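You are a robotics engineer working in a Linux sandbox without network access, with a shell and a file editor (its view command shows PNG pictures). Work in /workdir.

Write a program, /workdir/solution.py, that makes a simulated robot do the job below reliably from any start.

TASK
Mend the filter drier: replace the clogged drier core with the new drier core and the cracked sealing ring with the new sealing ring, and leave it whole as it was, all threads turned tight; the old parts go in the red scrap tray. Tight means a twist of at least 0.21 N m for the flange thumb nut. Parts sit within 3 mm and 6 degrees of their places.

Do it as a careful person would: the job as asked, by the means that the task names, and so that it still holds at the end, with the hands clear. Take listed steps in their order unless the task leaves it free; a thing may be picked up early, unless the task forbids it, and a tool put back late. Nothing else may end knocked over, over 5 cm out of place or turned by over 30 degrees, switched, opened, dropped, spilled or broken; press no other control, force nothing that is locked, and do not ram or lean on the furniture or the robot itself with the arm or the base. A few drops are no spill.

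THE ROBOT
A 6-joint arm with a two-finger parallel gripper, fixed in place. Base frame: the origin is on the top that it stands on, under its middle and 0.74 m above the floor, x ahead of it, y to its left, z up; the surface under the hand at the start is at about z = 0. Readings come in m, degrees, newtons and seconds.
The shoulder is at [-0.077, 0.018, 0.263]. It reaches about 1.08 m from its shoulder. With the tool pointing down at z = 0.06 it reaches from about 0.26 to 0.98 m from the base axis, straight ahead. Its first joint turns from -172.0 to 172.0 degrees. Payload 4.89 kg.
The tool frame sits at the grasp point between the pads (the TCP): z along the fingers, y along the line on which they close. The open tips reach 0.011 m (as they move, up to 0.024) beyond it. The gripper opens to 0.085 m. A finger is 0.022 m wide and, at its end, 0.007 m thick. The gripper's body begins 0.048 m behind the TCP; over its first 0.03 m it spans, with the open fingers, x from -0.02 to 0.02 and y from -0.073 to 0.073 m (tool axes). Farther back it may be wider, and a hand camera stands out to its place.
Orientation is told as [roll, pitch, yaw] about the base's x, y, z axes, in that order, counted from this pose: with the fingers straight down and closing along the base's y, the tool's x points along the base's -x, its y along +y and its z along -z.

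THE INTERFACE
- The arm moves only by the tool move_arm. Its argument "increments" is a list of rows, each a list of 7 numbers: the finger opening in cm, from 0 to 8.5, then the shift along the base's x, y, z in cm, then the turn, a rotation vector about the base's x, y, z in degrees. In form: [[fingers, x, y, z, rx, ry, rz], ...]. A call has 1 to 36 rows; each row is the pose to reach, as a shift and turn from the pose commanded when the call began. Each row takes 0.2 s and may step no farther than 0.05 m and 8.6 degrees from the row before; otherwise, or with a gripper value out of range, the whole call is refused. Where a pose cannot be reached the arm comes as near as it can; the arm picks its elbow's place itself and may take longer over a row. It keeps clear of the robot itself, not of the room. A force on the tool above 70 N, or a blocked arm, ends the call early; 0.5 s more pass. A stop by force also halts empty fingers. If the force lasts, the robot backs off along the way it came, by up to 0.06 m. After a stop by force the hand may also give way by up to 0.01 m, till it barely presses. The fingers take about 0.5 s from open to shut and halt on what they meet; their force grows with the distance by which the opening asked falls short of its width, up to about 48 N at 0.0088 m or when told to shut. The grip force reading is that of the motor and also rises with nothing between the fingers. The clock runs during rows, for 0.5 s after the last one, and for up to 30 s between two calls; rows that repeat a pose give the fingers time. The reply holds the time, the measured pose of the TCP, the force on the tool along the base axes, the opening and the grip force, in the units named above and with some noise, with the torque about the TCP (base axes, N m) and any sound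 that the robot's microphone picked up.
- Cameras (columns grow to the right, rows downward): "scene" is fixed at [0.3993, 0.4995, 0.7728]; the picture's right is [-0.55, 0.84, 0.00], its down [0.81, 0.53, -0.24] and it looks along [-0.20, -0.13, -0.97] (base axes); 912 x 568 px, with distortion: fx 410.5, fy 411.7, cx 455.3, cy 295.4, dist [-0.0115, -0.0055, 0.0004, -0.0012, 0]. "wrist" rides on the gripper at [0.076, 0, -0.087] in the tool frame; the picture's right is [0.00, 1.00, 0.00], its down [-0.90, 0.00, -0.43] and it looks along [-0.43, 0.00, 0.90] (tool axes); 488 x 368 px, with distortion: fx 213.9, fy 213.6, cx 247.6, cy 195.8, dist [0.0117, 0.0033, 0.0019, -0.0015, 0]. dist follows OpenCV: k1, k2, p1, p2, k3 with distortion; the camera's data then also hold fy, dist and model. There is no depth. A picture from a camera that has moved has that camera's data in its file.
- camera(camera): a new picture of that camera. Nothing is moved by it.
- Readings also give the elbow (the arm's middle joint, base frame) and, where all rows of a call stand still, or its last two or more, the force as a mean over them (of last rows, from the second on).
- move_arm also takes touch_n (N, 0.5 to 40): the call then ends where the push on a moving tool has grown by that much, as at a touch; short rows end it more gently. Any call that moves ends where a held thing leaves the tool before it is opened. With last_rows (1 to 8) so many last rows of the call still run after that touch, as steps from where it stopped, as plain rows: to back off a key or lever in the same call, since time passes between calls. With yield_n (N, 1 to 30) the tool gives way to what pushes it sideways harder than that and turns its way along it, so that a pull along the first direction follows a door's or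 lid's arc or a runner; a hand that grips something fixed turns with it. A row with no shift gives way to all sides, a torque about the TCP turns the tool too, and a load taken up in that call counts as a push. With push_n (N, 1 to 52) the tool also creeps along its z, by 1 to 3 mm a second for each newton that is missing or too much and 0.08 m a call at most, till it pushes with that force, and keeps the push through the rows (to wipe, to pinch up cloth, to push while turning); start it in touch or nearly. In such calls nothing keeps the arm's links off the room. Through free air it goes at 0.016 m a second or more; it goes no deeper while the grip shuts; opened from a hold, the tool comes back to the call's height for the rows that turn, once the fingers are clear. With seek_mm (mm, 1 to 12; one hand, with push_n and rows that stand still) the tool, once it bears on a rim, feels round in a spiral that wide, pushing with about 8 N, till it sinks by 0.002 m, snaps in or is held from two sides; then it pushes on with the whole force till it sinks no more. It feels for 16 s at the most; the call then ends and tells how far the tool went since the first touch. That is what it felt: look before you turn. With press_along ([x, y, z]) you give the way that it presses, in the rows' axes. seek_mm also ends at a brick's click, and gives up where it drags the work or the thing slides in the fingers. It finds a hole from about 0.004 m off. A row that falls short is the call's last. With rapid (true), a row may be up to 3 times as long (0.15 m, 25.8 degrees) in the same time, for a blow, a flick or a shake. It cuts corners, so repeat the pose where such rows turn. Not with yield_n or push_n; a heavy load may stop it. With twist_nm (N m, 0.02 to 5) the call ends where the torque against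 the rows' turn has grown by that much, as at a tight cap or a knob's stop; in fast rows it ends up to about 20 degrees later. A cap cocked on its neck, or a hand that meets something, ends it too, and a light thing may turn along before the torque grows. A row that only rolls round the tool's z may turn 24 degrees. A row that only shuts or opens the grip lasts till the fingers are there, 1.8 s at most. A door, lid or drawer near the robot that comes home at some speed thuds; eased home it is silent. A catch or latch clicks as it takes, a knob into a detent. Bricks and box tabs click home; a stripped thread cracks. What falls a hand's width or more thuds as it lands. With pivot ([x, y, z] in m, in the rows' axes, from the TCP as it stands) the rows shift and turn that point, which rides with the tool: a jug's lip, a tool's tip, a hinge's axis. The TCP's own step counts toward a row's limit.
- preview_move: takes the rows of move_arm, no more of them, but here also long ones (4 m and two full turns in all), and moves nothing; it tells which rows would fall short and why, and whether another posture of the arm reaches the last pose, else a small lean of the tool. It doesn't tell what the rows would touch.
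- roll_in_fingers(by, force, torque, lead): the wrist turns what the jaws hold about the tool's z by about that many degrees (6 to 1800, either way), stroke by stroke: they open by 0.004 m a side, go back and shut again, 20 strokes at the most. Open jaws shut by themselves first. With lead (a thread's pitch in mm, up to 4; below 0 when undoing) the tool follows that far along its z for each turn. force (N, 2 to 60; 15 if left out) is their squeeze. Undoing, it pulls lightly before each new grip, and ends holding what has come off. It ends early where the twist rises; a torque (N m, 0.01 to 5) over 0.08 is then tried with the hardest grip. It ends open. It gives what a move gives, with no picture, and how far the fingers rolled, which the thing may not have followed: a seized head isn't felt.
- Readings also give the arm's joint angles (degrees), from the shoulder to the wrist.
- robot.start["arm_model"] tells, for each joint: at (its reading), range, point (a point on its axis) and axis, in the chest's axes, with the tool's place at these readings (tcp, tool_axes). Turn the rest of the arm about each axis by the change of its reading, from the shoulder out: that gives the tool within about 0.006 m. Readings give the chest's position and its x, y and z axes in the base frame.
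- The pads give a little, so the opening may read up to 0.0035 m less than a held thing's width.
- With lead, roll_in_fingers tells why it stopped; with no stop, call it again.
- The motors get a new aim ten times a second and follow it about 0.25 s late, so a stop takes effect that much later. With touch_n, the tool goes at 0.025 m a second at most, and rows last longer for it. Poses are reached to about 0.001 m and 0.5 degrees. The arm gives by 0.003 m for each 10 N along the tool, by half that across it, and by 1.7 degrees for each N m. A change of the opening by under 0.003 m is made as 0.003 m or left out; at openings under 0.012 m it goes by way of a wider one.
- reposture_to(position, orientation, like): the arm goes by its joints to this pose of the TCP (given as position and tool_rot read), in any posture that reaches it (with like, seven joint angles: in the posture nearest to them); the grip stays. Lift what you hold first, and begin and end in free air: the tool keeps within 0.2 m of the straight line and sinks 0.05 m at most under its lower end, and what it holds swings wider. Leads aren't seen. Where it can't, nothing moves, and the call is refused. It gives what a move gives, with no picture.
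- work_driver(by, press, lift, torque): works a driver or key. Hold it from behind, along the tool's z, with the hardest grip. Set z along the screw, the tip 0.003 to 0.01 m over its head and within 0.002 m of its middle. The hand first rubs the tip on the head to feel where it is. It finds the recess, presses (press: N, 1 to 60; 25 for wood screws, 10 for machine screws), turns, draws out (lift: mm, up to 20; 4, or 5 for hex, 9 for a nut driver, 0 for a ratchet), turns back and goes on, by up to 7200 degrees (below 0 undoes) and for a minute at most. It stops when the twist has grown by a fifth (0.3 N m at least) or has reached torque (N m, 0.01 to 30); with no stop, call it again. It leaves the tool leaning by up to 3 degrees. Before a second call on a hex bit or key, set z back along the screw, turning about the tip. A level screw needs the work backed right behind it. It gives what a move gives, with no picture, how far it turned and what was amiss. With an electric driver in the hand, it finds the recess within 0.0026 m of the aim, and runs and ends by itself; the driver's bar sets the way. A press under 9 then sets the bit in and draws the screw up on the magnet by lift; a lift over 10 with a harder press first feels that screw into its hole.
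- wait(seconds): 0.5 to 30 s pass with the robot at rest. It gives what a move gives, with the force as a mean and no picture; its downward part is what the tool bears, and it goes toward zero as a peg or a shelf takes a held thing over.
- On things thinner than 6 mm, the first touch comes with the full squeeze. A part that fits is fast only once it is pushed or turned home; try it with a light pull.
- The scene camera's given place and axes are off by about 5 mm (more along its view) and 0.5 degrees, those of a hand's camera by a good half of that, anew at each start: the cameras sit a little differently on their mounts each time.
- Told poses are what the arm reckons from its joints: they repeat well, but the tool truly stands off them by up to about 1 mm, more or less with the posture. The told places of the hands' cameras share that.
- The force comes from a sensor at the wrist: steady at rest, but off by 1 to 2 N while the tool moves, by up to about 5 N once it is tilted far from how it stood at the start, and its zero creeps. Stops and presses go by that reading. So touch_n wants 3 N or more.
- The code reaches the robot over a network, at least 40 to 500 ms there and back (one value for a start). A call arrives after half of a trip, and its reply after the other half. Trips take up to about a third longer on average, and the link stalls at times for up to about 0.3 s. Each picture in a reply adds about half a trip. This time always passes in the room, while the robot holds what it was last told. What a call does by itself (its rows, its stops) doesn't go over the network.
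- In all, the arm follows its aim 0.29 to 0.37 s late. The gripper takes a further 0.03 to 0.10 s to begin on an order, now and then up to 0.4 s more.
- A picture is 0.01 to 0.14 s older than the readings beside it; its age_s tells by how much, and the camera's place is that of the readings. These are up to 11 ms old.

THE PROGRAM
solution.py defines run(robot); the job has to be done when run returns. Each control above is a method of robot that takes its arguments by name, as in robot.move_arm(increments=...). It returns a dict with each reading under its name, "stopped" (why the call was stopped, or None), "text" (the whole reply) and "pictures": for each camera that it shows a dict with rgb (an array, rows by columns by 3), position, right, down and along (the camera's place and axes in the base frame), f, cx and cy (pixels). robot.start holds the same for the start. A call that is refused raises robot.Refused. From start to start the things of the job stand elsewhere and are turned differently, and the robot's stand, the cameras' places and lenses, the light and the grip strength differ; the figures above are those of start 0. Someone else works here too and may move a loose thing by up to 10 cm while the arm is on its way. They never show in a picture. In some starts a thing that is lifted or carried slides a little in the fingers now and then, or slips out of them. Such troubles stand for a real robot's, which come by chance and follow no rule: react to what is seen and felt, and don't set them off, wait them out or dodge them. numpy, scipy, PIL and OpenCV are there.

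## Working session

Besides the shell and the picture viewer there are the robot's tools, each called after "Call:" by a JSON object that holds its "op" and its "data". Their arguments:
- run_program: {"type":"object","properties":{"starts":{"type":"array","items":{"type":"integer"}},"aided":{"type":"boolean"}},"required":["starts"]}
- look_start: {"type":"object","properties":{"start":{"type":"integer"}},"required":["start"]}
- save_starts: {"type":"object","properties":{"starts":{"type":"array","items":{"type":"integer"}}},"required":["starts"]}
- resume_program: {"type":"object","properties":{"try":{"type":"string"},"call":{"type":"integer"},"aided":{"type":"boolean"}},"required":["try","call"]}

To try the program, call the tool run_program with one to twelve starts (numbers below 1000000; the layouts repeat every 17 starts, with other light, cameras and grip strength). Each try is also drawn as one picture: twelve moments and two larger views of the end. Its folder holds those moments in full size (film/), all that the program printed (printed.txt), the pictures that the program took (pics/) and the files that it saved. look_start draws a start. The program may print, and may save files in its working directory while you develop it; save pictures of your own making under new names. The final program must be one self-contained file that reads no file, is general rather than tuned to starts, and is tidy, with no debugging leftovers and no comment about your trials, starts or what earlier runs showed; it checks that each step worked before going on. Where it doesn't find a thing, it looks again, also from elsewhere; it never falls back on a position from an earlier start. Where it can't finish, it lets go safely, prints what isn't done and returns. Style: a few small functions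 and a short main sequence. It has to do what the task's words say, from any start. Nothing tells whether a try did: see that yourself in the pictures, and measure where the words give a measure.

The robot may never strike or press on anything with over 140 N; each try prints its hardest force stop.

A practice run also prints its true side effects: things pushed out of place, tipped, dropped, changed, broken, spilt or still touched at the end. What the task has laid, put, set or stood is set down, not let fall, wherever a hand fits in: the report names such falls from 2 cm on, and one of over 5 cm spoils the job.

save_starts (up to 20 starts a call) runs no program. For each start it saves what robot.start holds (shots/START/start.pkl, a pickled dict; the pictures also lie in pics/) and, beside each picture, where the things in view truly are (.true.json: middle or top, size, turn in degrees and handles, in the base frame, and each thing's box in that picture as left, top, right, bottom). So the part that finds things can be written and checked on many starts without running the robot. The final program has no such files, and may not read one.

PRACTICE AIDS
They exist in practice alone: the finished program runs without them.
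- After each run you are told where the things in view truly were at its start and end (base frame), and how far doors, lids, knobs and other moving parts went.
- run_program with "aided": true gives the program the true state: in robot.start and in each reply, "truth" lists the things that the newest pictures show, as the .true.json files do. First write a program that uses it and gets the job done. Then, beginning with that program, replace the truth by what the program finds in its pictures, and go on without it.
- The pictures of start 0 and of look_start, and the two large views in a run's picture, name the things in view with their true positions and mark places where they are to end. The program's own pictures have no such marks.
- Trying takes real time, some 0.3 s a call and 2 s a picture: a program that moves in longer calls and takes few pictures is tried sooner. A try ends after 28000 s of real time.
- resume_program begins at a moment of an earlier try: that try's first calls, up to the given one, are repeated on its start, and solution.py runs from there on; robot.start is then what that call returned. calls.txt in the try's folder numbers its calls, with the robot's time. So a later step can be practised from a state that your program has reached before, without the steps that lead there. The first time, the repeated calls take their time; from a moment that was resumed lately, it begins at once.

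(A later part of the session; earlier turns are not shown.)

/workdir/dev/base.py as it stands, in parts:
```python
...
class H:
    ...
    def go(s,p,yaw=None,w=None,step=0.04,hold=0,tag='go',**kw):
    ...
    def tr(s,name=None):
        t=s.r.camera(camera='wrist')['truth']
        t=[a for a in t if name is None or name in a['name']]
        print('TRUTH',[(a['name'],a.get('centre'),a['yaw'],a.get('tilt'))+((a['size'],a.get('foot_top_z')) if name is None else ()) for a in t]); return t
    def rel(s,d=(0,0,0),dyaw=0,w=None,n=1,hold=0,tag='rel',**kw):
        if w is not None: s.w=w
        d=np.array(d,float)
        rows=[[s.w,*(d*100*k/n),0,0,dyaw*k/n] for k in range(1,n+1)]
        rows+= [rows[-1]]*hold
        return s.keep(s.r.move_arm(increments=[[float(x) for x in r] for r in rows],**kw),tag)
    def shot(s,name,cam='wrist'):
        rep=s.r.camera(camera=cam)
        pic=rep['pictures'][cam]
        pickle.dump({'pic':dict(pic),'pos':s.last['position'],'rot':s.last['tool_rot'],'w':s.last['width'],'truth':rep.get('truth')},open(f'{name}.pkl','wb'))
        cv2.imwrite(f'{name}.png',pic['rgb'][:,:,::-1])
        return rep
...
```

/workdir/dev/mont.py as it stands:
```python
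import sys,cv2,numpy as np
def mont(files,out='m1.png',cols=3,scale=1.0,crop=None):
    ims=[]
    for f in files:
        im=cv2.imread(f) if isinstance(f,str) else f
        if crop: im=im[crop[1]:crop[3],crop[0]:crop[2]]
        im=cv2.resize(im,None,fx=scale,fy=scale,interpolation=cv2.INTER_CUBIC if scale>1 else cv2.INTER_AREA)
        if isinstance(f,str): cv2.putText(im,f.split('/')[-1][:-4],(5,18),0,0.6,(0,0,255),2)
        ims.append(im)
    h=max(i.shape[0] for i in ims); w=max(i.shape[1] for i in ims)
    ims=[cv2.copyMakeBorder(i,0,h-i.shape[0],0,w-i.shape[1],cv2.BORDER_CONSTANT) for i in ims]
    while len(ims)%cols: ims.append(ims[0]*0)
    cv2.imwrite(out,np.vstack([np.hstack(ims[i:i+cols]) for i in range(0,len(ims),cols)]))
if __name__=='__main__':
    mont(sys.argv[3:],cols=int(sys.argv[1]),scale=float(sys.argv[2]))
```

View /workdir/m1.png

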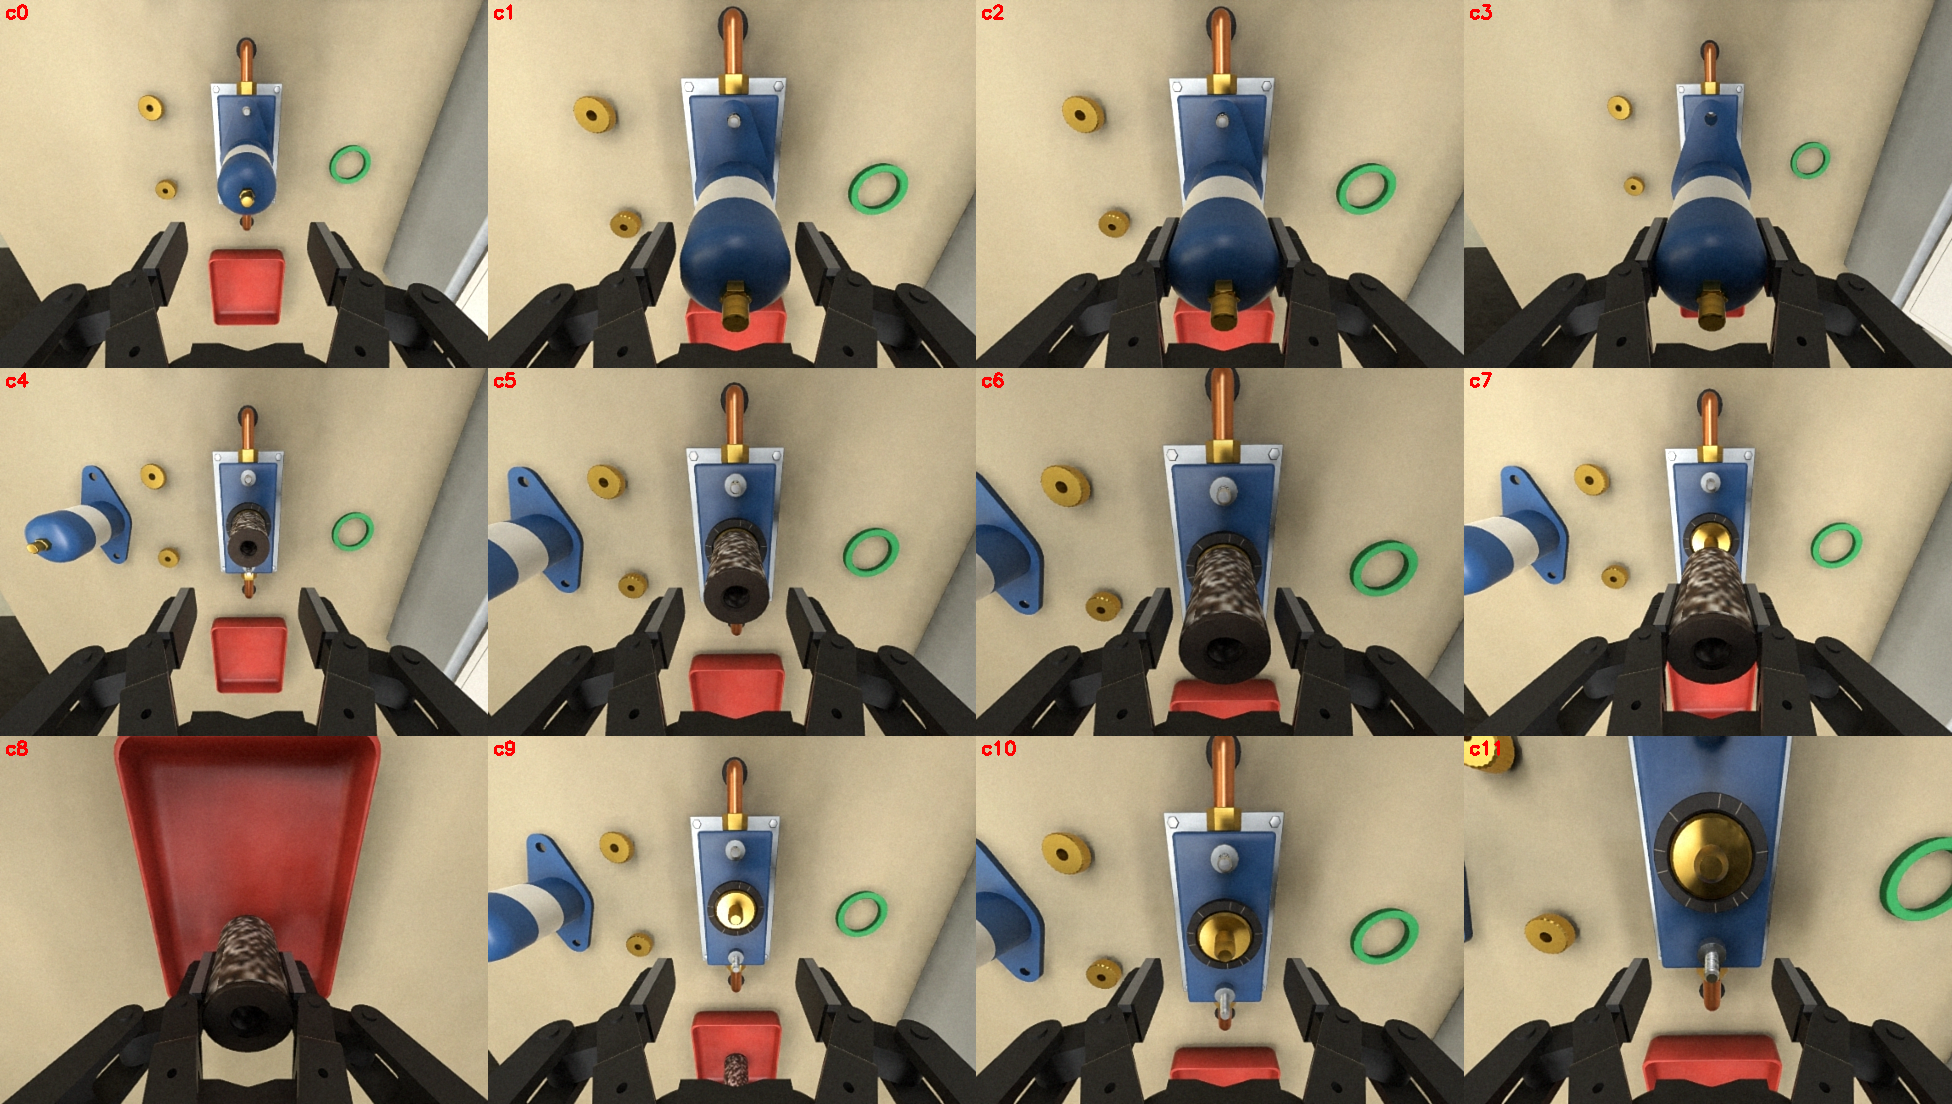

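```bash
cd /workdir; head -26 runs/005_start0/printed.txt | sed -e 's/stopped in row/STOP/; s/: the force on the tool.*//;' | cut -c1-190; python3 - <<'EOF'
import cv2
im=cv2.imread('runs/005_start0/c11.png')[20:280,130:488]
im2=cv2.imread('runs/005_start0/c10.png')[60:320,130:488]
import numpy as np
cv2.imwrite('m1.png',cv2.resize(np.hstack([im,im2]),None,fx=2.6,fy=2.6,interpolation=cv2.INTER_CUBIC))
EOF
```

```text
rel t 676.8 [0.1704, 0.6465, 0.086] [-0.1, -0.1, -89.7] F [0.2, 0.0, -0.2] T [-0.01, 0.05, -0.01] w 0.0359 0.0 j7 158.2    ['mean force: [0.28, -0.37, 0.1]']
go t 678.2 [0.1698, 0.6458, 0.085] [-0.1, -0.1, -104.0] F [0.3, -0.4, -0.2] T [0.05, 0.05, -0.01] w 0.0359 0.1 j7 172.5    []
rows t 680.5 [0.1697, 0.6457, 0.0849] [-0.1, -0.2, -54.1] F [0.2, -0.2, 0.1] T [0.02, 0.05, -0.04] w 0.0292 48.0 j7 122.7    []
rel t 681.9 [0.1697, 0.6457, 0.0849] [0.0, -0.2, -54.1] F [0.2, -0.3, -0.1] T [0.03, 0.01, 0.0] w 0.0292 47.9 j7 122.7    ['STOP 2
TRUTH [('flange thumb nut', [0.29, 0.534, 0.008], -78.0, 0), ('flange thumb nut', [0.17, 0.646, 0.066], 92.0, 0)]
rel t 684.2 [0.1697, 0.6457, 0.0849] [0.0, -0.2, -54.1] F [0.3, -0.2, 0.0] T [0.03, 0.05, -0.02] w 0.0365 0.0 j7 122.7    ['mean force: [0.25, -0.16, -0.04]']
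go t 686.7 [0.1697, 0.6457, 0.0846] [0.0, -0.2, -104.2] F [0.4, -0.2, 0.1] T [0.03, 0.08, -0.01] w 0.0365 0.1 j7 172.7    []
rows t 689.8 [0.1695, 0.646, 0.0847] [-0.1, -0.2, -53.9] F [0.1, -1.2, -0.1] T [0.02, 0.03, 0.01] w 0.0292 48.0 j7 122.5    []
rel t 691.2 [0.1695, 0.6463, 0.0848] [-0.2, -0.1, -53.9] F [-1.1, -0.4, 0.8] T [0.05, 0.07, -0.02] w 0.0281 47.5 j7 122.5    ['STOP 2
TRUTH [('flange thumb nut', [0.29, 0.534, 0.008], -78.0, 0), ('flange thumb nut', [0.17, 0.646, 0.066], 79.0, 1)]
rel t 694.4 [0.1693, 0.646, 0.0835] [-0.1, -0.2, -53.9] F [0.6, -0.4, 0.0] T [0.06, 0.1, -0.02] w 0.0359 0.0 j7 122.5    ['mean force: [0.34, -0.52, -0.11]']
go t 696.8 [0.17, 0.6466, 0.0851] [-0.1, -0.2, -103.9] F [0.7, -0.4, -0.5] T [0.06, 0.11, -0.03] w 0.0359 0.0 j7 172.5    []
rows t 699.1 [0.1697, 0.6458, 0.0849] [-0.3, -0.1, -54.8] F [-3.1, -1.9, 0.3] T [0.04, 0.03, -0.65] w 0.0284 48.1 j7 123.4    []
rel t 700.5 [0.1697, 0.6457, 0.0849] [-0.2, -0.1, -55.0] F [0.1, -0.6, -0.5] T [0.03, 0.09, -0.19] w 0.0284 48.2 j7 123.6    ['STOP 2
TRUTH [('flange thumb nut', [0.29, 0.534, 0.008], -78.0, 0), ('flange thumb nut', [0.17, 0.646, 0.066], 75.0, 0)]
rel t 702.8 [0.1697, 0.6457, 0.0848] [-0.3, -0.1, -54.6] F [0.1, -0.5, -0.4] T [0.07, 0.04, -0.01] w 0.0365 0.0 j7 123.2    ['mean force: [0.3, -0.3, -0.31]']
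go t 705.3 [0.17, 0.6456, 0.0854] [0.0, 0.0, -104.4] F [0.4, -0.5, -0.8] T [0.06, 0.06, -0.02] w 0.0365 0.0 j7 172.9    []
rows t 707.5 [0.1696, 0.6456, 0.0849] [-0.1, 0.0, -55.1] F [-0.5, -0.4, -0.3] T [0.02, 0.03, -0.49] w 0.0284 48.2 j7 123.6    []
rel t 708.9 [0.1696, 0.6456, 0.085] [-0.1, 0.0, -55.0] F [0.5, -0.3, -0.3] T [0.05, 0.07, 0.0] w 0.0281 47.4 j7 123.6    ['STOP 2
TRUTH [('flange thumb nut', [0.29, 0.534, 0.008], -78.0, 0), ('flange thumb nut', [0.17, 0.646, 0.066], 82.0, 0)]
rel t 711.2 [0.1695, 0.6461, 0.0849] [-0.1, 0.0, -55.1] F [0.3, 0.0, -0.4] T [0.0, 0.03, 0.0] w 0.0359 0.1 j7 123.6    ['mean force: [0.19, -0.19, -0.47]']
go t 713.7 [0.1694, 0.646, 0.0847] [0.0, 0.0, -103.9] F [0.4, -0.9, -0.7] T [0.13, 0.08, -0.02] w 0.0359 0.0 j7 172.5    []
rows t 716.0 [0.1698, 0.6461, 0.0849] [-0.1, -0.1, -54.1] F [0.4, -0.5, 0.1] T [0.04, 0.09, -0.01] w 0.0275 48.0 j7 122.7    []
rel t 717.6 [0.1697, 0.646, 0.0887] [-0.1, -0.1, -54.2] F [0.5, 0.4, -1.4] T [-0.07, 0.07, -0.02] w 0.0275 47.9 j7 122.7    ['mean force: [0.28, -0.02, -1.25]']
TRUTH [('flange thumb nut', [0.29, 0.534, 0.008], -78.0, 0), ('flange thumb nut', [0.17, 0.646, 0.069], 125.0, 0)]
rel t 720.2 [0.1698, 0.6459, 0.1093] [-0.1, -0.1, -54.2] F [0.6, -0.5, -1.1] T [0.07, 0.11, -0.02] w 0.0275 47.5 j7 122.7    []
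```

View /workdir/m1.png

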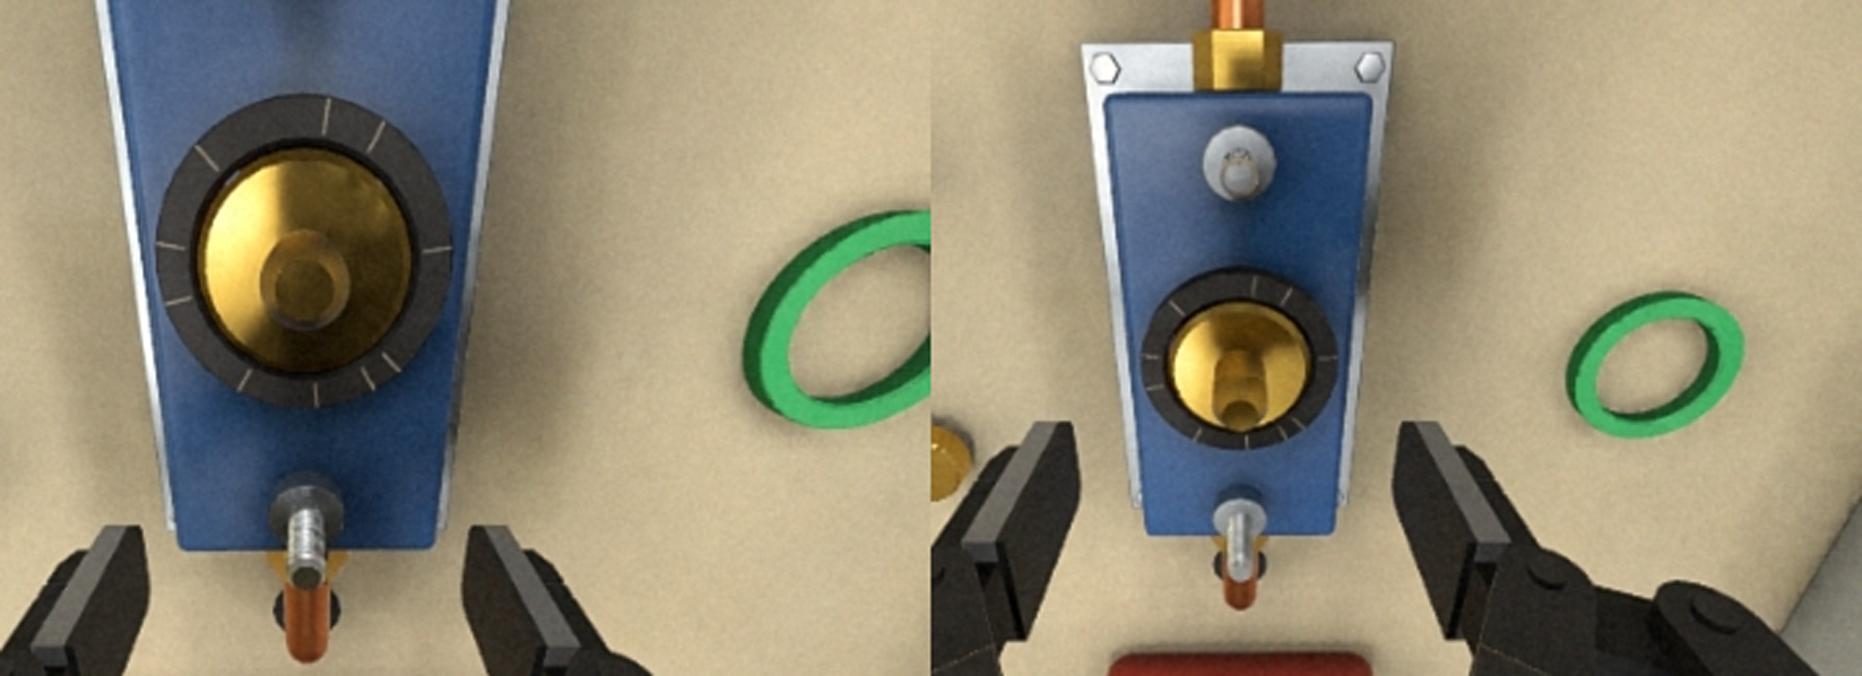

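```bash
cd /workdir; tail -1 runs/005_start0/calls.txt; cat > dev/e5.py <<'EOF'
def run(robot):
    h=H(robot)
    c=np.array([.17,.59,0]); yaw=90; u=np.array([0,1.,0]); v=np.array([1.,0,0])
    h.go(c+0.12*Z+0.06*u)
    p=np.array([0.03,0.72,0])
    h.go(p+0.12*Z)
    for w in (8.5,6.5,5.4,3.6,2.8,0.8):
        h.go(p+0.032*Z,w=w,hold=2)
        h.go(p+0.005*Z,touch_n=3,step=0.002,tag='TIP')
    h.go(p+0.12*Z,w=6.5)
    h.go(c+0.12*Z)
    h.go(c+0.07*Z)
    h.go(c+0.056*Z,touch_n=3,step=0.003); h.shot('d0')
    h.rel(w=5.2,hold=3); h.shot('d1')
    h.rel((0,0,0.005),hold=2)
    h.rel((0,0,0.05),n=2); h.shot('d2'); h.tr('ring')
    p=c+0.22*u
    h.go(p+0.11*Z)
    h.go(p+0.04*Z)
    h.go(p+0.015*Z,touch_n=3,step=0.003)
    h.rel(w=6.5,hold=2); h.shot('d3')
    h.go(p+0.12*Z); h.tr('ring')
    p=np.array([0.019,0.611,0])
    h.go(p+0.12*Z)
    h.go(p+0.04*Z)
    h.go(p+0.0205*Z,touch_n=3,step=0.003); h.shot('d4')
    h.rel(w=5.3,hold=3); h.shot('d5')
    h.rel(w=5.0,hold=3); h.shot('d6')
    h.rel(w=4.5,hold=3); h.shot('d7')
    h.rel(w=6.5,hold=3); h.tr('ring')
    h.rel(w=5.3,hold=3)
    h.go(p+0.11*Z); h.shot('d8'); h.tr('ring')
    h.go(c+0.11*Z)
    h.go(c+0.075*Z); h.shot('d9'); h.tr('ring')
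    h.go(c+0.052*Z,touch_n=3,step=0.002); h.shot('d10'); h.tr('ring')
    h.rel(w=6.5,hold=3); h.tr('ring')
    h.go(c+0.11*Z); h.shot('d11')
EOF
cat dev/base.py dev/e5.py > solution.py; cat > dev/show.sh <<'EOF'
#!/bin/bash
cat runs/$1*/printed.txt | sed -e 's/stopped in row/STOP/; s/: the force on the tool.*//; s/: the torque grew.*/ twist/; s/flange thumb //g; s/mean force/mF/; s/ j7 [-0-9.]*//; s/, /,/g; s/ *\[\]$//' | cut -c1-${2:-200}
EOF
chmod +x dev/show.sh
```

```text
251 800.6 s camera
```

Call:
{"op": "resume_program", "data": {"try": "005_start0", "call": 251, "aided": true}}

```text
start 0: the program ran to its end; ended at 894 s after 59 calls; force stops 0; side effects: none; picture: runs/006_start0/film.png
truly, at the start (base frame, m): new drier core middle [0.262, 0.361, 0.038], turned 111.0 degrees; new sealing ring middle [0.019, 0.611, 0.004], turned 176.0 degrees; drier shell middle [0.17, 0.59, 0.103], turned 90.0 degrees; flange thumb nut middle [0.17, 0.534, 0.058], turned 90.0 degrees; flange thumb nut middle [0.17, 0.646, 0.058], turned 90.0 degrees; scrap top [0.17, 0.85, 0.004], turned 90.0 degrees; drier leaflet middle [-0.194, 0.59, 0.243], turned 90.0 degrees
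truly, at the end (base frame, m): new drier core middle [0.262, 0.361, 0.038], turned 111.0 degrees; new sealing ring middle [0.009, 0.607, 0.004], turned 178.0 degrees; drier shell middle [0.37, 0.59, 0.059], turned 90.0 degrees; flange thumb nut middle [0.29, 0.534, 0.008], turned -78.0 degrees; flange thumb nut middle [0.29, 0.647, 0.008], turned 90.0 degrees; clogged drier core middle [0.171, 0.88, 0.042], turned 90.0 degrees; cracked sealing ring middle [0.17, 0.59, 0.04], turned 93.0 degrees; scrap top [0.17, 0.85, 0.004], turned 90.0 degrees; red scrap tray middle [0.17, 0.85, 0.015], turned 90.0 degrees; drier leaflet middle [-0.194, 0.59, 0.243], turned 90.0 degrees
1, -0.3, 89.7] F [0.8, -0.2, -0.5] T [0.04, 0.13, -0.03] w 0.0656 0.1 j7 -8.5    []
go t 861.5 [0.019, 0.6112, 0.04] [-0.2, 0.1, 89.7] F [0.8, -0.3, -0.2] T [0.03, 0.13, -0.01] w 0.0656 0.0 j7 -8.4    []
go t 864.0 [0.019, 0.6109, 0.0206] [-0.2, 0.1, 89.6] F [0.4, 0.5, 0.4] T [-0.08, 0.08, -0.02] w 0.0656 0.0 j7 -8.3    []
rel t 866.7 [0.0189, 0.611, 0.0209] [-0.2, 0.1, 89.6] F [0.1, -0.1, 1.0] T [0.01, 0.11, -0.02] w 0.054 0.6 j7 -8.3    ['mean force: [0.1, 0.05, 1.0]']
rel t 869.4 [0.019, 0.6109, 0.0206] [-0.2, 0.1, 89.6] F [0.5, -0.1, -0.1] T [0.02, 0.11, -0.02] w 0.05 0.2 j7 -8.3    ['mean force: [0.26, -0.12, 0.58]']
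rel t 872.2 [0.0186, 0.6111, 0.0214] [-0.2, 0.1, 89.6] F [-0.6, 0.3, 2.0] T [0.02, 0.12, 0.0] w 0.0459 3.0 j7 -8.3    ['mean force: [-0.49, -0.2, 1.54]']
rel t 874.9 [0.0187, 0.611, 0.0212] [-0.2, 0.0, 89.6] F [0.6, -0.4, 0.0] T [0.05, 0.11, 0.0] w 0.0656 0.0 j7 -8.3    ['mean force: [0.37, -0.34, 0.19]']
TRUTH [('new sealing ring', [0.019, 0.611, 0.004], 177.0, 0)]
rel t 877.6 [0.0187, 0.6109, 0.0211] [-0.2, 0.1, 89.6] F [0.1, -0.3, 0.1] T [0.04, 0.04, -0.01] w 0.0532 1.0 j7 -8.3    ['mean force: [0.36, -0.28, 0.12]']
go t 879.3 [0.0193, 0.6105, 0.11] [0.2, 0.1, 89.6] F [0.8, -0.4, -0.7] T [0.05, 0.14, -0.02] w 0.0529 0.0 j7 -8.6    []
TRUTH [('new sealing ring', [0.009, 0.607, 0.004], 178.0, 0), ('cracked sealing ring', [0.17, 0.59, 0.04], 93.0, 0)]
go t 882.5 [0.1701, 0.5901, 0.1103] [0.2, -0.2, 89.7] F [0.3, -0.2, 0.0] T [0.0, 0.06, -0.02] w 0.0529 0.0 j7 -23.3    []
go t 883.9 [0.1702, 0.5906, 0.0741] [0.1, -0.1, 89.7] F [0.4, -0.3, -0.1] T [0.02, 0.08, -0.01] w 0.0529 0.1 j7 -23.2    []
TRUTH [('new sealing ring', [0.009, 0.607, 0.004], 178.0, 0), ('cracked sealing ring', [0.17, 0.59, 0.04], 93.0, 0)]
go t 887.8 [0.1699, 0.5908, 0.064] [-0.2, 0.2, 89.7] F [0.5, -0.5, 0.1] T [0.05, 0.08, -0.01] w 0.0529 0.1 j7 -23.0    ['stopped in row 8: the force on the tool changed by as much as was asked; the commanded pose now lies on the ro']
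TRUTH [('new sealing ring', [0.009, 0.607, 0.004], 178.0, 0), ('cracked sealing ring', [0.17, 0.59, 0.04], 93.0, 0)]
rel t 891.2 [0.1699, 0.5908, 0.064] [-0.2, 0.2, 89.7] F [0.4, -0.4, -0.5] T [0.04, 0.08, -0.01] w 0.0656 0.1 j7 -23.0    ['mean force: [0.49, -0.39, -0.4]']
TRUTH [('new sealing ring', [0.009, 0.607, 0.004], 178.0, 0), ('cracked sealing ring', [0.17, 0.59, 0.04], 93.0, 0)]
go t 893.3 [0.17, 0.589, 0.1098] [0.1, -0.2, 89.7] F [0.6, 0.1, -0.6] T [-0.03, 0.1, -0.02] w 0.0656 0.0 j7 -23.2    []
```

```bash
cd /workdir; dev/show.sh 006 | grep -v '^go.*[0-9]$'; d=runs/006_start0; python3 dev/mont.py 4 1 $d/d{0,1,2,3,4,5,6,7,8,9,10,11}.png
```

```text
go t 806.2 [0.0304,0.7197,0.0316] [0.3,-0.2,89.7] F [0.6,0.3,-0.1] T [-0.06,0.09,-0.01] w 0.0853 0.1    ['mF: [0.6,0.27,-0.3]']
TIP t 809.9 [0.0304,0.7197,0.0104] [-0.3,0.0,89.7] F [0.8,-0.6,0.7] T [0.06,0.15,0.01] w 0.0853 0.5    ['STOP 13
go t 811.5 [0.03,0.7199,0.0318] [0.2,0.1,89.7] F [0.1,-0.3,-1.2] T [0.05,0.03,-0.01] w 0.0651 0.1    ['mF: [0.38,-0.42,-0.74]']
TIP t 814.5 [0.0301,0.72,0.0172] [0.1,0.1,89.7] F [0.5,-0.4,0.4] T [0.04,0.09,-0.01] w 0.0651 0.2    ['STOP 10
go t 816.2 [0.0299,0.7197,0.0315] [-0.3,-0.2,89.7] F [0.2,0.0,-1.0] T [-0.01,0.05,-0.02] w 0.0543 0.1    ['mF: [0.23,-0.34,-0.68]']
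TIP t 818.9 [0.0296,0.7199,0.0196] [0.1,0.1,89.7] F [-0.3,-0.7,0.6] T [0.06,-0.03,-0.01] w 0.0543 0.4    ['STOP 9
go t 820.5 [0.0303,0.7206,0.0315] [0.1,0.1,89.7] F [0.6,-0.7,-0.8] T [0.08,0.1,-0.02] w 0.0365 0.1    ['mF: [0.45,-0.71,-0.64]']
TIP t 822.9 [0.0301,0.7206,0.0222] [0.1,0.1,89.7] F [0.6,-0.6,0.2] T [0.08,0.11,0.01] w 0.0365 0.1    ['STOP 7
go t 824.6 [0.0307,0.7193,0.0321] [-0.3,-0.2,89.7] F [0.8,-0.3,-0.8] T [0.03,0.13,-0.04] w 0.0284 0.1    ['mF: [0.7,-0.46,-0.7]']
TIP t 826.9 [0.0299,0.7202,0.0232] [-0.3,-0.2,89.7] F [0.6,-0.1,0.5] T [0.03,0.09,-0.02] w 0.0284 0.1    ['STOP 7
go t 828.5 [0.0302,0.7193,0.0321] [0.1,0.1,89.7] F [0.3,-0.4,-0.4] T [0.06,0.07,-0.04] w 0.0089 0.0    ['mF: [0.11,-0.38,-0.44]']
TIP t 830.8 [0.03,0.7198,0.0236] [0.1,0.1,89.7] F [-0.1,0.0,0.3] T [0.04,0.02,0.0] w 0.0089 0.0    ['STOP 7
rel t 840.8 [0.1704,0.5902,0.0564] [0.3,0.0,89.6] F [0.9,-0.5,0.3] T [0.04,0.09,-0.03] w 0.0551 10.3    ['mF: [0.6,-0.29,0.35]']
rel t 843.1 [0.1704,0.59,0.0612] [0.3,0.0,89.7] F [0.3,-0.6,-0.7] T [0.08,0.06,-0.02] w 0.0551 10.1    ['mF: [0.17,-0.71,-0.68]']
rel t 844.6 [0.1702,0.5901,0.1113] [0.3,0.0,89.7] F [0.6,-0.4,-0.6] T [0.05,0.1,-0.01] w 0.0529 0.0    ['STOP 2: the held thing left the tool; the commanded pose is now the measured one']
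TRUTH [('new sealing ring',[0.019,0.611,0.004],176.0,0),('cracked sealing ring',[0.17,0.59,0.04],93.0,0)]
rel t 854.3 [0.1699,0.8105,0.0237] [-0.1,0.0,89.7] F [0.2,-0.2,-0.4] T [0.01,0.03,0.0] w 0.0656 0.0    ['mF: [0.65,-0.09,-0.37]']
TRUTH [('new sealing ring',[0.019,0.611,0.004],176.0,0)]
rel t 866.7 [0.0189,0.611,0.0209] [-0.2,0.1,89.6] F [0.1,-0.1,1.0] T [0.01,0.11,-0.02] w 0.054 0.6    ['mF: [0.1,0.05,1.0]']
rel t 869.4 [0.019,0.6109,0.0206] [-0.2,0.1,89.6] F [0.5,-0.1,-0.1] T [0.02,0.11,-0.02] w 0.05 0.2    ['mF: [0.26,-0.12,0.58]']
rel t 872.2 [0.0186,0.6111,0.0214] [-0.2,0.1,89.6] F [-0.6,0.3,2.0] T [0.02,0.12,0.0] w 0.0459 3.0    ['mF: [-0.49,-0.2,1.54]']
rel t 874.9 [0.0187,0.611,0.0212] [-0.2,0.0,89.6] F [0.6,-0.4,0.0] T [0.05,0.11,0.0] w 0.0656 0.0    ['mF: [0.37,-0.34,0.19]']
TRUTH [('new sealing ring',[0.019,0.611,0.004],177.0,0)]
rel t 877.6 [0.0187,0.6109,0.0211] [-0.2,0.1,89.6] F [0.1,-0.3,0.1] T [0.04,0.04,-0.01] w 0.0532 1.0    ['mF: [0.36,-0.28,0.12]']
TRUTH [('new sealing ring',[0.009,0.607,0.004],178.0,0),('cracked sealing ring',[0.17,0.59,0.04],93.0,0)]
TRUTH [('new sealing ring',[0.009,0.607,0.004],178.0,0),('cracked sealing ring',[0.17,0.59,0.04],93.0,0)]
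TRUTH [('new sealing ring',[0.009,0.607,0.004],178.0,0),('cracked sealing ring',[0.17,0.59,0.04],93.0,0)]
rel t 891.2 [0.1699,0.5908,0.064] [-0.2,0.2,89.7] F [0.4,-0.4,-0.5] T [0.04,0.08,-0.01] w 0.0656 0.1    ['mF: [0.49,-0.39,-0.4]']
TRUTH [('new sealing ring',[0.009,0.607,0.004],178.0,0),('cracked sealing ring',[0.17,0.59,0.04],93.0,0)]
```

View /workdir/m1.png

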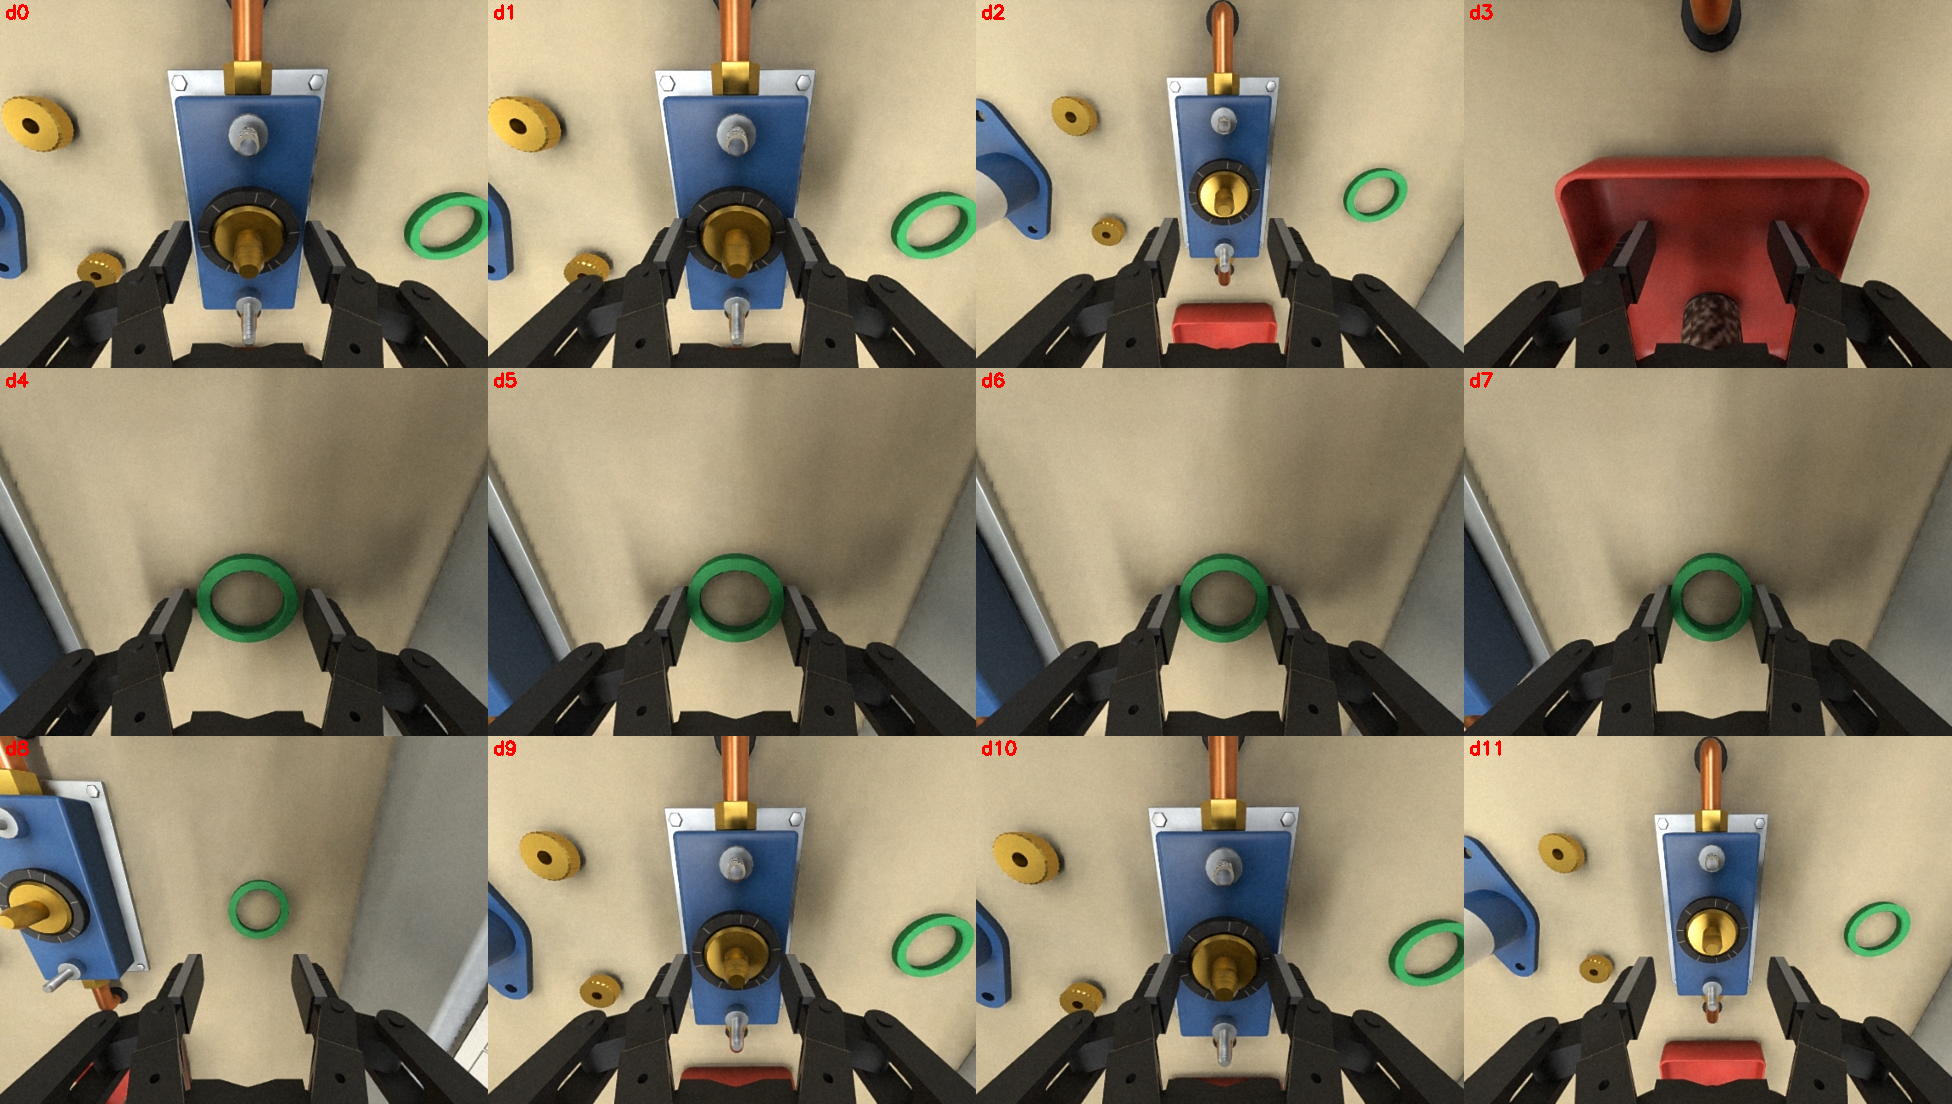

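```bash
cd /workdir; tail -1 runs/006_start0/calls.txt; cat > dev/e6.py <<'EOF'
def run(robot):
    h=H(robot)
    c=np.array([.17,.59,0]); yaw=90; u=np.array([0,1.,0]); v=np.array([1.,0,0])
    h.go(c+0.07*Z,w=6.5)
    h.go(c+0.058*Z,touch_n=3,step=0.003)
    h.rel(w=4.2,hold=3); h.shot('d0')
    for k in range(4):
        h.rel((0,0,0.004),hold=2); h.tr('cracked')
    h.rel((0,0,0.04),n=3); h.shot('d1'); h.tr('ring')
    p=c+0.22*u
    h.go(p+0.11*Z)
    h.go(p+0.04*Z); h.shot('d2')
    h.go(p+0.015*Z,touch_n=3,step=0.003)
    h.rel(w=6.5,hold=2); h.shot('d3')
    h.go(p+0.12*Z); h.tr('ring')
    p=np.array([0.009,0.607,0])
    h.go(p+0.12*Z)
    h.go(p+0.04*Z)
    h.go(p+0.0245*Z,touch_n=3,step=0.003)
    for w in (5,4.6,4.2,3.8,3.4,3.0):
        h.rel(w=w,hold=3)
        if w==3.8: h.shot('d4')
    h.shot('d5')
    h.rel(w=6.5,hold=3); h.tr('ring')
    h.go(p+0.0225*Z,touch_n=3,step=0.003)
    h.rel(w=4.4,hold=3)
    h.go(p+0.11*Z); h.shot('d6'); h.tr('ring')
    h.go(c+0.11*Z)
    h.go(c+0.075*Z); h.shot('d7'); h.tr('ring')
    h.go(c+0.056*Z,touch_n=3,step=0.002); h.shot('d8'); h.tr('ring')
    h.rel(w=5.0,hold=3); h.tr('ring')
    h.rel(w=6.5,hold=3); h.tr('ring'); h.shot('d9')
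    h.go(c+0.11*Z); h.shot('d10')
    # core
    p=np.array([0.262,0.361,0])
    h.go(c+0.2*Z,w=6)
    h.go(p+0.2*Z); h.shot('d11')
    h.go(p+0.056*Z)
    h.rel(w=0,hold=3)
    h.go(p+0.15*Z); h.shot('d12')
    h.go(c+0.15*Z)
    h.go(c+0.135*Z); h.shot('d13')
    h.go(c+0.09*Z,touch_n=4,step=0.003); h.tr('core')
    h.rel(w=6,hold=2); h.tr('core')
    h.go(c+0.23*Z,w=7); h.shot('d14')
    p=c+0.2*v
    h.go(p+0.23*Z)
    h.go(p+0.081*Z); h.rel(w=0,hold=3)
    h.go(p+0.215*Z); h.go(c+0.215*Z); h.shot('d15')
    h.go(c+0.12*Z,touch_n=4,step=0.003); h.tr('shell')
    h.rel(w=7,hold=2); h.tr('shell')
    h.go(c+0.22*Z)
EOF
cat dev/base.py dev/e6.py > solution.py
```

```text
310 893.8 s camera
```

Call:
{"op": "resume_program", "data": {"try": "006_start0", "call": 310, "aided": true}}

```text
start 0: the program ran to its end; ended at 1012 s after 82 calls; force stops 0; side effects: none; picture: runs/007_start0/film.png
truly, at the start (base frame, m): new drier core middle [0.262, 0.361, 0.038], turned 111.0 degrees; new sealing ring middle [0.019, 0.611, 0.004], turned 176.0 degrees; drier shell middle [0.17, 0.59, 0.103], turned 90.0 degrees; flange thumb nut middle [0.17, 0.534, 0.058], turned 90.0 degrees; flange thumb nut middle [0.17, 0.646, 0.058], turned 90.0 degrees; scrap top [0.17, 0.85, 0.004], turned 90.0 degrees; drier leaflet middle [-0.194, 0.59, 0.243], turned 90.0 degrees
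truly, at the end (base frame, m): new sealing ring middle [0.168, 0.591, 0.048], turned -158.0 degrees; drier shell middle [0.202, 0.586, 0.113], turned 84.0 degrees; flange thumb nut middle [0.29, 0.534, 0.008], turned -78.0 degrees; flange thumb nut middle [0.29, 0.647, 0.008], turned 90.0 degrees; clogged drier core middle [0.171, 0.881, 0.042], turned 90.0 degrees; scrap top [0.17, 0.851, 0.004], turned 90.0 degrees; red scrap tray middle [0.17, 0.851, 0.015], turned 90.0 degrees; drier leaflet middle [-0.194, 0.59, 0.243], turned 90.0 degrees
1, 0.2, 89.7] F [0.5, -0.3, -0.1] T [0.0, 0.13, -0.03] w 0.04 47.6 j7 -47.8    ['mean force: [0.47, -0.19, -0.15]']
go t 978.6 [0.262, 0.3612, 0.1502] [0.0, 0.2, 89.7] F [0.3, -0.6, -1.7] T [0.06, 0.07, -0.01] w 0.04 47.9 j7 -47.8    []
go t 981.8 [0.1697, 0.5905, 0.1498] [-0.1, 0.2, 89.7] F [0.3, -0.3, -2.3] T [0.05, 0.05, -0.02] w 0.04 47.2 j7 -23.1    []
go t 983.0 [0.1707, 0.5892, 0.1352] [0.1, 0.0, 89.7] F [0.2, -0.4, -0.9] T [0.03, 0.05, 0.01] w 0.04 47.3 j7 -23.3    []
go t 986.9 [0.1701, 0.5902, 0.1105] [0.0, 0.0, 89.7] F [0.0, -0.5, 0.3] T [0.03, 0.0, 0.01] w 0.04 48.1 j7 -23.2    ['stopped in row 11: the force on the tool changed by as much as was asked; the commanded pose now lies on the r']
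TRUTH [('new drier core', [0.17, 0.59, 0.092], 111.0, 0), ('clogged drier core', [0.171, 0.881, 0.042], 90.0, 0)]
rel t 989.5 [0.1701, 0.5902, 0.1104] [0.0, 0.0, 89.7] F [0.3, -0.6, -0.2] T [0.08, 0.05, 0.01] w 0.0599 0.0 j7 -23.2    ['mean force: [0.22, -0.48, -0.25]']
TRUTH [('new drier core', [0.169, 0.595, 0.09], 112.0, 10), ('clogged drier core', [0.171, 0.881, 0.042], 90.0, 0)]
go t 991.8 [0.1701, 0.59, 0.2303] [0.3, -0.5, 89.7] F [0.5, 0.0, -0.9] T [0.0, 0.08, -0.02] w 0.0699 0.0 j7 -23.4    []
go t 995.4 [0.3689, 0.5902, 0.2294] [-0.4, 0.2, 89.8] F [-0.1, -0.2, -0.8] T [0.01, 0.01, 0.0] w 0.0699 0.0 j7 -38.9    []
go t 998.1 [0.3712, 0.5898, 0.0812] [0.2, 0.1, 89.8] F [0.7, -0.4, -0.4] T [0.06, 0.11, 0.0] w 0.0699 0.1 j7 -39.2    []
rel t 1000.2 [0.3709, 0.5897, 0.0814] [0.0, 0.0, 89.8] F [0.1, -1.1, -0.5] T [0.25, 0.12, 0.03] w 0.0513 47.6 j7 -39.2    ['mean force: [0.0, -0.66, 0.06]']
go t 1002.0 [0.37, 0.5902, 0.2145] [0.1, 0.1, 89.8] F [0.3, -0.3, -5.5] T [0.02, 0.05, -0.01] w 0.0513 48.0 j7 -39.1    []
go t 1004.3 [0.1699, 0.5899, 0.2159] [0.0, 0.0, 89.8] F [0.7, -0.4, -5.3] T [0.05, 0.12, -0.01] w 0.0513 47.1 j7 -23.3    []
go t 1006.9 [0.1702, 0.5903, 0.2074] [0.1, 0.1, 89.8] F [0.2, -0.7, -3.8] T [0.14, 0.15, -0.02] w 0.0513 47.4 j7 -23.3    ['stopped in row 5: the force on the tool changed by as much as was asked; the commanded pose now lies on the ro']
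TRUTH [('drier shell', [0.171, 0.59, 0.185], 90.0, 0)]
rel t 1009.5 [0.1704, 0.5903, 0.2074] [0.1, 0.0, 89.8] F [0.2, -0.7, -0.2] T [0.08, 0.04, -0.02] w 0.0705 0.1 j7 -23.3    ['mean force: [0.26, -0.41, -0.85]']
TRUTH [('drier shell', [0.202, 0.586, 0.113], 84.0, 28)]
go t 1011.4 [0.1702, 0.5892, 0.2199] [0.1, 0.1, 89.8] F [0.4, -0.7, -0.5] T [0.08, 0.08, -0.01] w 0.0705 0.1 j7 -23.3    []
```

```bash
cd /workdir; dev/show.sh 007 | grep -v '^go.*[0-9]$' | sed 's/ T \[[^]]*\]//; s/ \[[-0-9.,]*\] F/ F/; s/sealing //g'; d=runs/007_start0; python3 dev/mont.py 4 0.9 $d/d{0,1,2,3,4,5,6,7,8,9,10,11,12,13,14,15}.png
```

```text
rel t 899.4 [0.17,0.5904,0.0584] F [0.4,-0.4,0.2] w 0.0556 48.0    ['mF: [0.49,-0.4,0.3]']
rel t 901.7 [0.1698,0.5906,0.0624] F [0.3,0.2,-0.8] w 0.0556 48.2    ['mF: [0.11,-0.16,-0.52]']
TRUTH [('cracked ring',[0.17,0.59,0.044],93.0,0)]
rel t 904.0 [0.1699,0.5902,0.0664] F [0.1,-0.2,-0.7] w 0.0556 47.5    ['mF: [0.25,-0.17,-0.66]']
TRUTH [('cracked ring',[0.17,0.59,0.048],93.0,0)]
rel t 906.4 [0.1698,0.5903,0.0705] F [0.1,-0.1,-0.9] w 0.0556 47.6    ['mF: [0.36,-0.24,-0.78]']
TRUTH [('cracked ring',[0.17,0.59,0.052],93.0,0)]
rel t 908.7 [0.17,0.5904,0.0745] F [0.4,-0.3,-0.9] w 0.0556 47.6    ['mF: [0.37,-0.31,-0.64]']
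TRUTH [('cracked ring',[0.17,0.59,0.056],93.0,0)]
rel t 910.9 [0.1701,0.5901,0.1135] F [0.5,0.0,-0.9] w 0.0416 0.0    ['STOP 3: the held thing left the tool; the commanded pose is now the measured one']
TRUTH [('new ring',[0.009,0.607,0.004],178.0,0),('cracked ring',[0.17,0.59,0.04],93.0,0)]
rel t 921.0 [0.17,0.8097,0.0254] F [0.5,0.0,-0.4] w 0.0656 0.1    ['mF: [0.63,0.09,-0.21]']
TRUTH [('cracked ring',[0.17,0.59,0.04],93.0,0)]
rel t 932.4 [0.0083,0.6065,0.0243] F [0.5,-0.2,0.0] w 0.05 0.3    ['mF: [0.61,-0.26,0.22]']
rel t 934.3 [0.0085,0.6067,0.0248] F [0.5,0.1,1.7] w 0.0464 2.2    ['mF: [0.55,-0.14,1.3]']
rel t 936.3 [0.0085,0.6067,0.0247] F [0.1,-0.1,0.2] w 0.0429 1.9    ['mF: [0.35,-0.06,0.23]']
rel t 938.4 [0.0085,0.6067,0.0255] F [0.0,0.4,2.0] w 0.0389 4.7    ['mF: [0.04,0.13,1.62]']
rel t 940.9 [0.0085,0.6065,0.0257] F [0.6,-0.7,3.5] w 0.0356 7.3    ['mF: [0.28,-0.87,3.14]']
rel t 943.0 [0.0085,0.6063,0.0258] F [0.1,-0.6,2.1] w 0.0321 11.9    ['mF: [0.33,-1.06,3.07]']
rel t 945.7 [0.0086,0.6071,0.0245] F [0.5,0.1,-0.5] w 0.0648 0.0    ['mF: [0.35,-0.22,-0.16]']
TRUTH [('new ring',[0.009,0.607,0.004],180.0,0),('cracked ring',[0.17,0.59,0.04],93.0,0)]
rel t 949.7 [0.0086,0.607,0.0225] F [0.5,0.0,-0.2] w 0.0443 1.7    ['mF: [0.45,-0.12,0.52]']
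TRUTH [('new ring',[0.01,0.606,0.087],180.0,0),('cracked ring',[0.17,0.59,0.04],93.0,0)]
TRUTH [('new ring',[0.169,0.589,0.048],179.0,0),('cracked ring',[0.17,0.59,0.04],93.0,0)]
TRUTH [('new ring',[0.169,0.589,0.048],179.0,0),('cracked ring',[0.17,0.59,0.04],93.0,0)]
rel t 962.3 [0.1695,0.5904,0.0739] F [-0.8,0.1,1.5] w 0.05 0.2    ['mF: [-0.12,0.47,2.42]']
TRUTH [('new ring',[0.168,0.598,0.049],-175.0,4),('cracked ring',[0.171,0.59,0.04],90.0,0)]
rel t 965.0 [0.1695,0.5903,0.073] F [0.4,0.3,-0.3] w 0.0656 0.0    ['mF: [0.34,0.08,0.0]']
TRUTH [('new ring',[0.168,0.598,0.049],-175.0,3),('cracked ring',[0.171,0.59,0.04],90.0,0)]
rel t 977.0 [0.2621,0.3612,0.0564] F [0.5,-0.3,-0.1] w 0.04 47.6    ['mF: [0.47,-0.19,-0.15]']
TRUTH [('new drier core',[0.17,0.59,0.092],111.0,0),('clogged drier core',[0.171,0.881,0.042],90.0,0)]
rel t 989.5 [0.1701,0.5902,0.1104] F [0.3,-0.6,-0.2] w 0.0599 0.0    ['mF: [0.22,-0.48,-0.25]']
TRUTH [('new drier core',[0.169,0.595,0.09],112.0,10),('clogged drier core',[0.171,0.881,0.042],90.0,0)]
rel t 1000.2 [0.3709,0.5897,0.0814] F [0.1,-1.1,-0.5] w 0.0513 47.6    ['mF: [0.0,-0.66,0.06]']
TRUTH [('drier shell',[0.171,0.59,0.185],90.0,0)]
rel t 1009.5 [0.1704,0.5903,0.2074] F [0.2,-0.7,-0.2] w 0.0705 0.1    ['mF: [0.26,-0.41,-0.85]']
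TRUTH [('drier shell',[0.202,0.586,0.113],84.0,28)]
```

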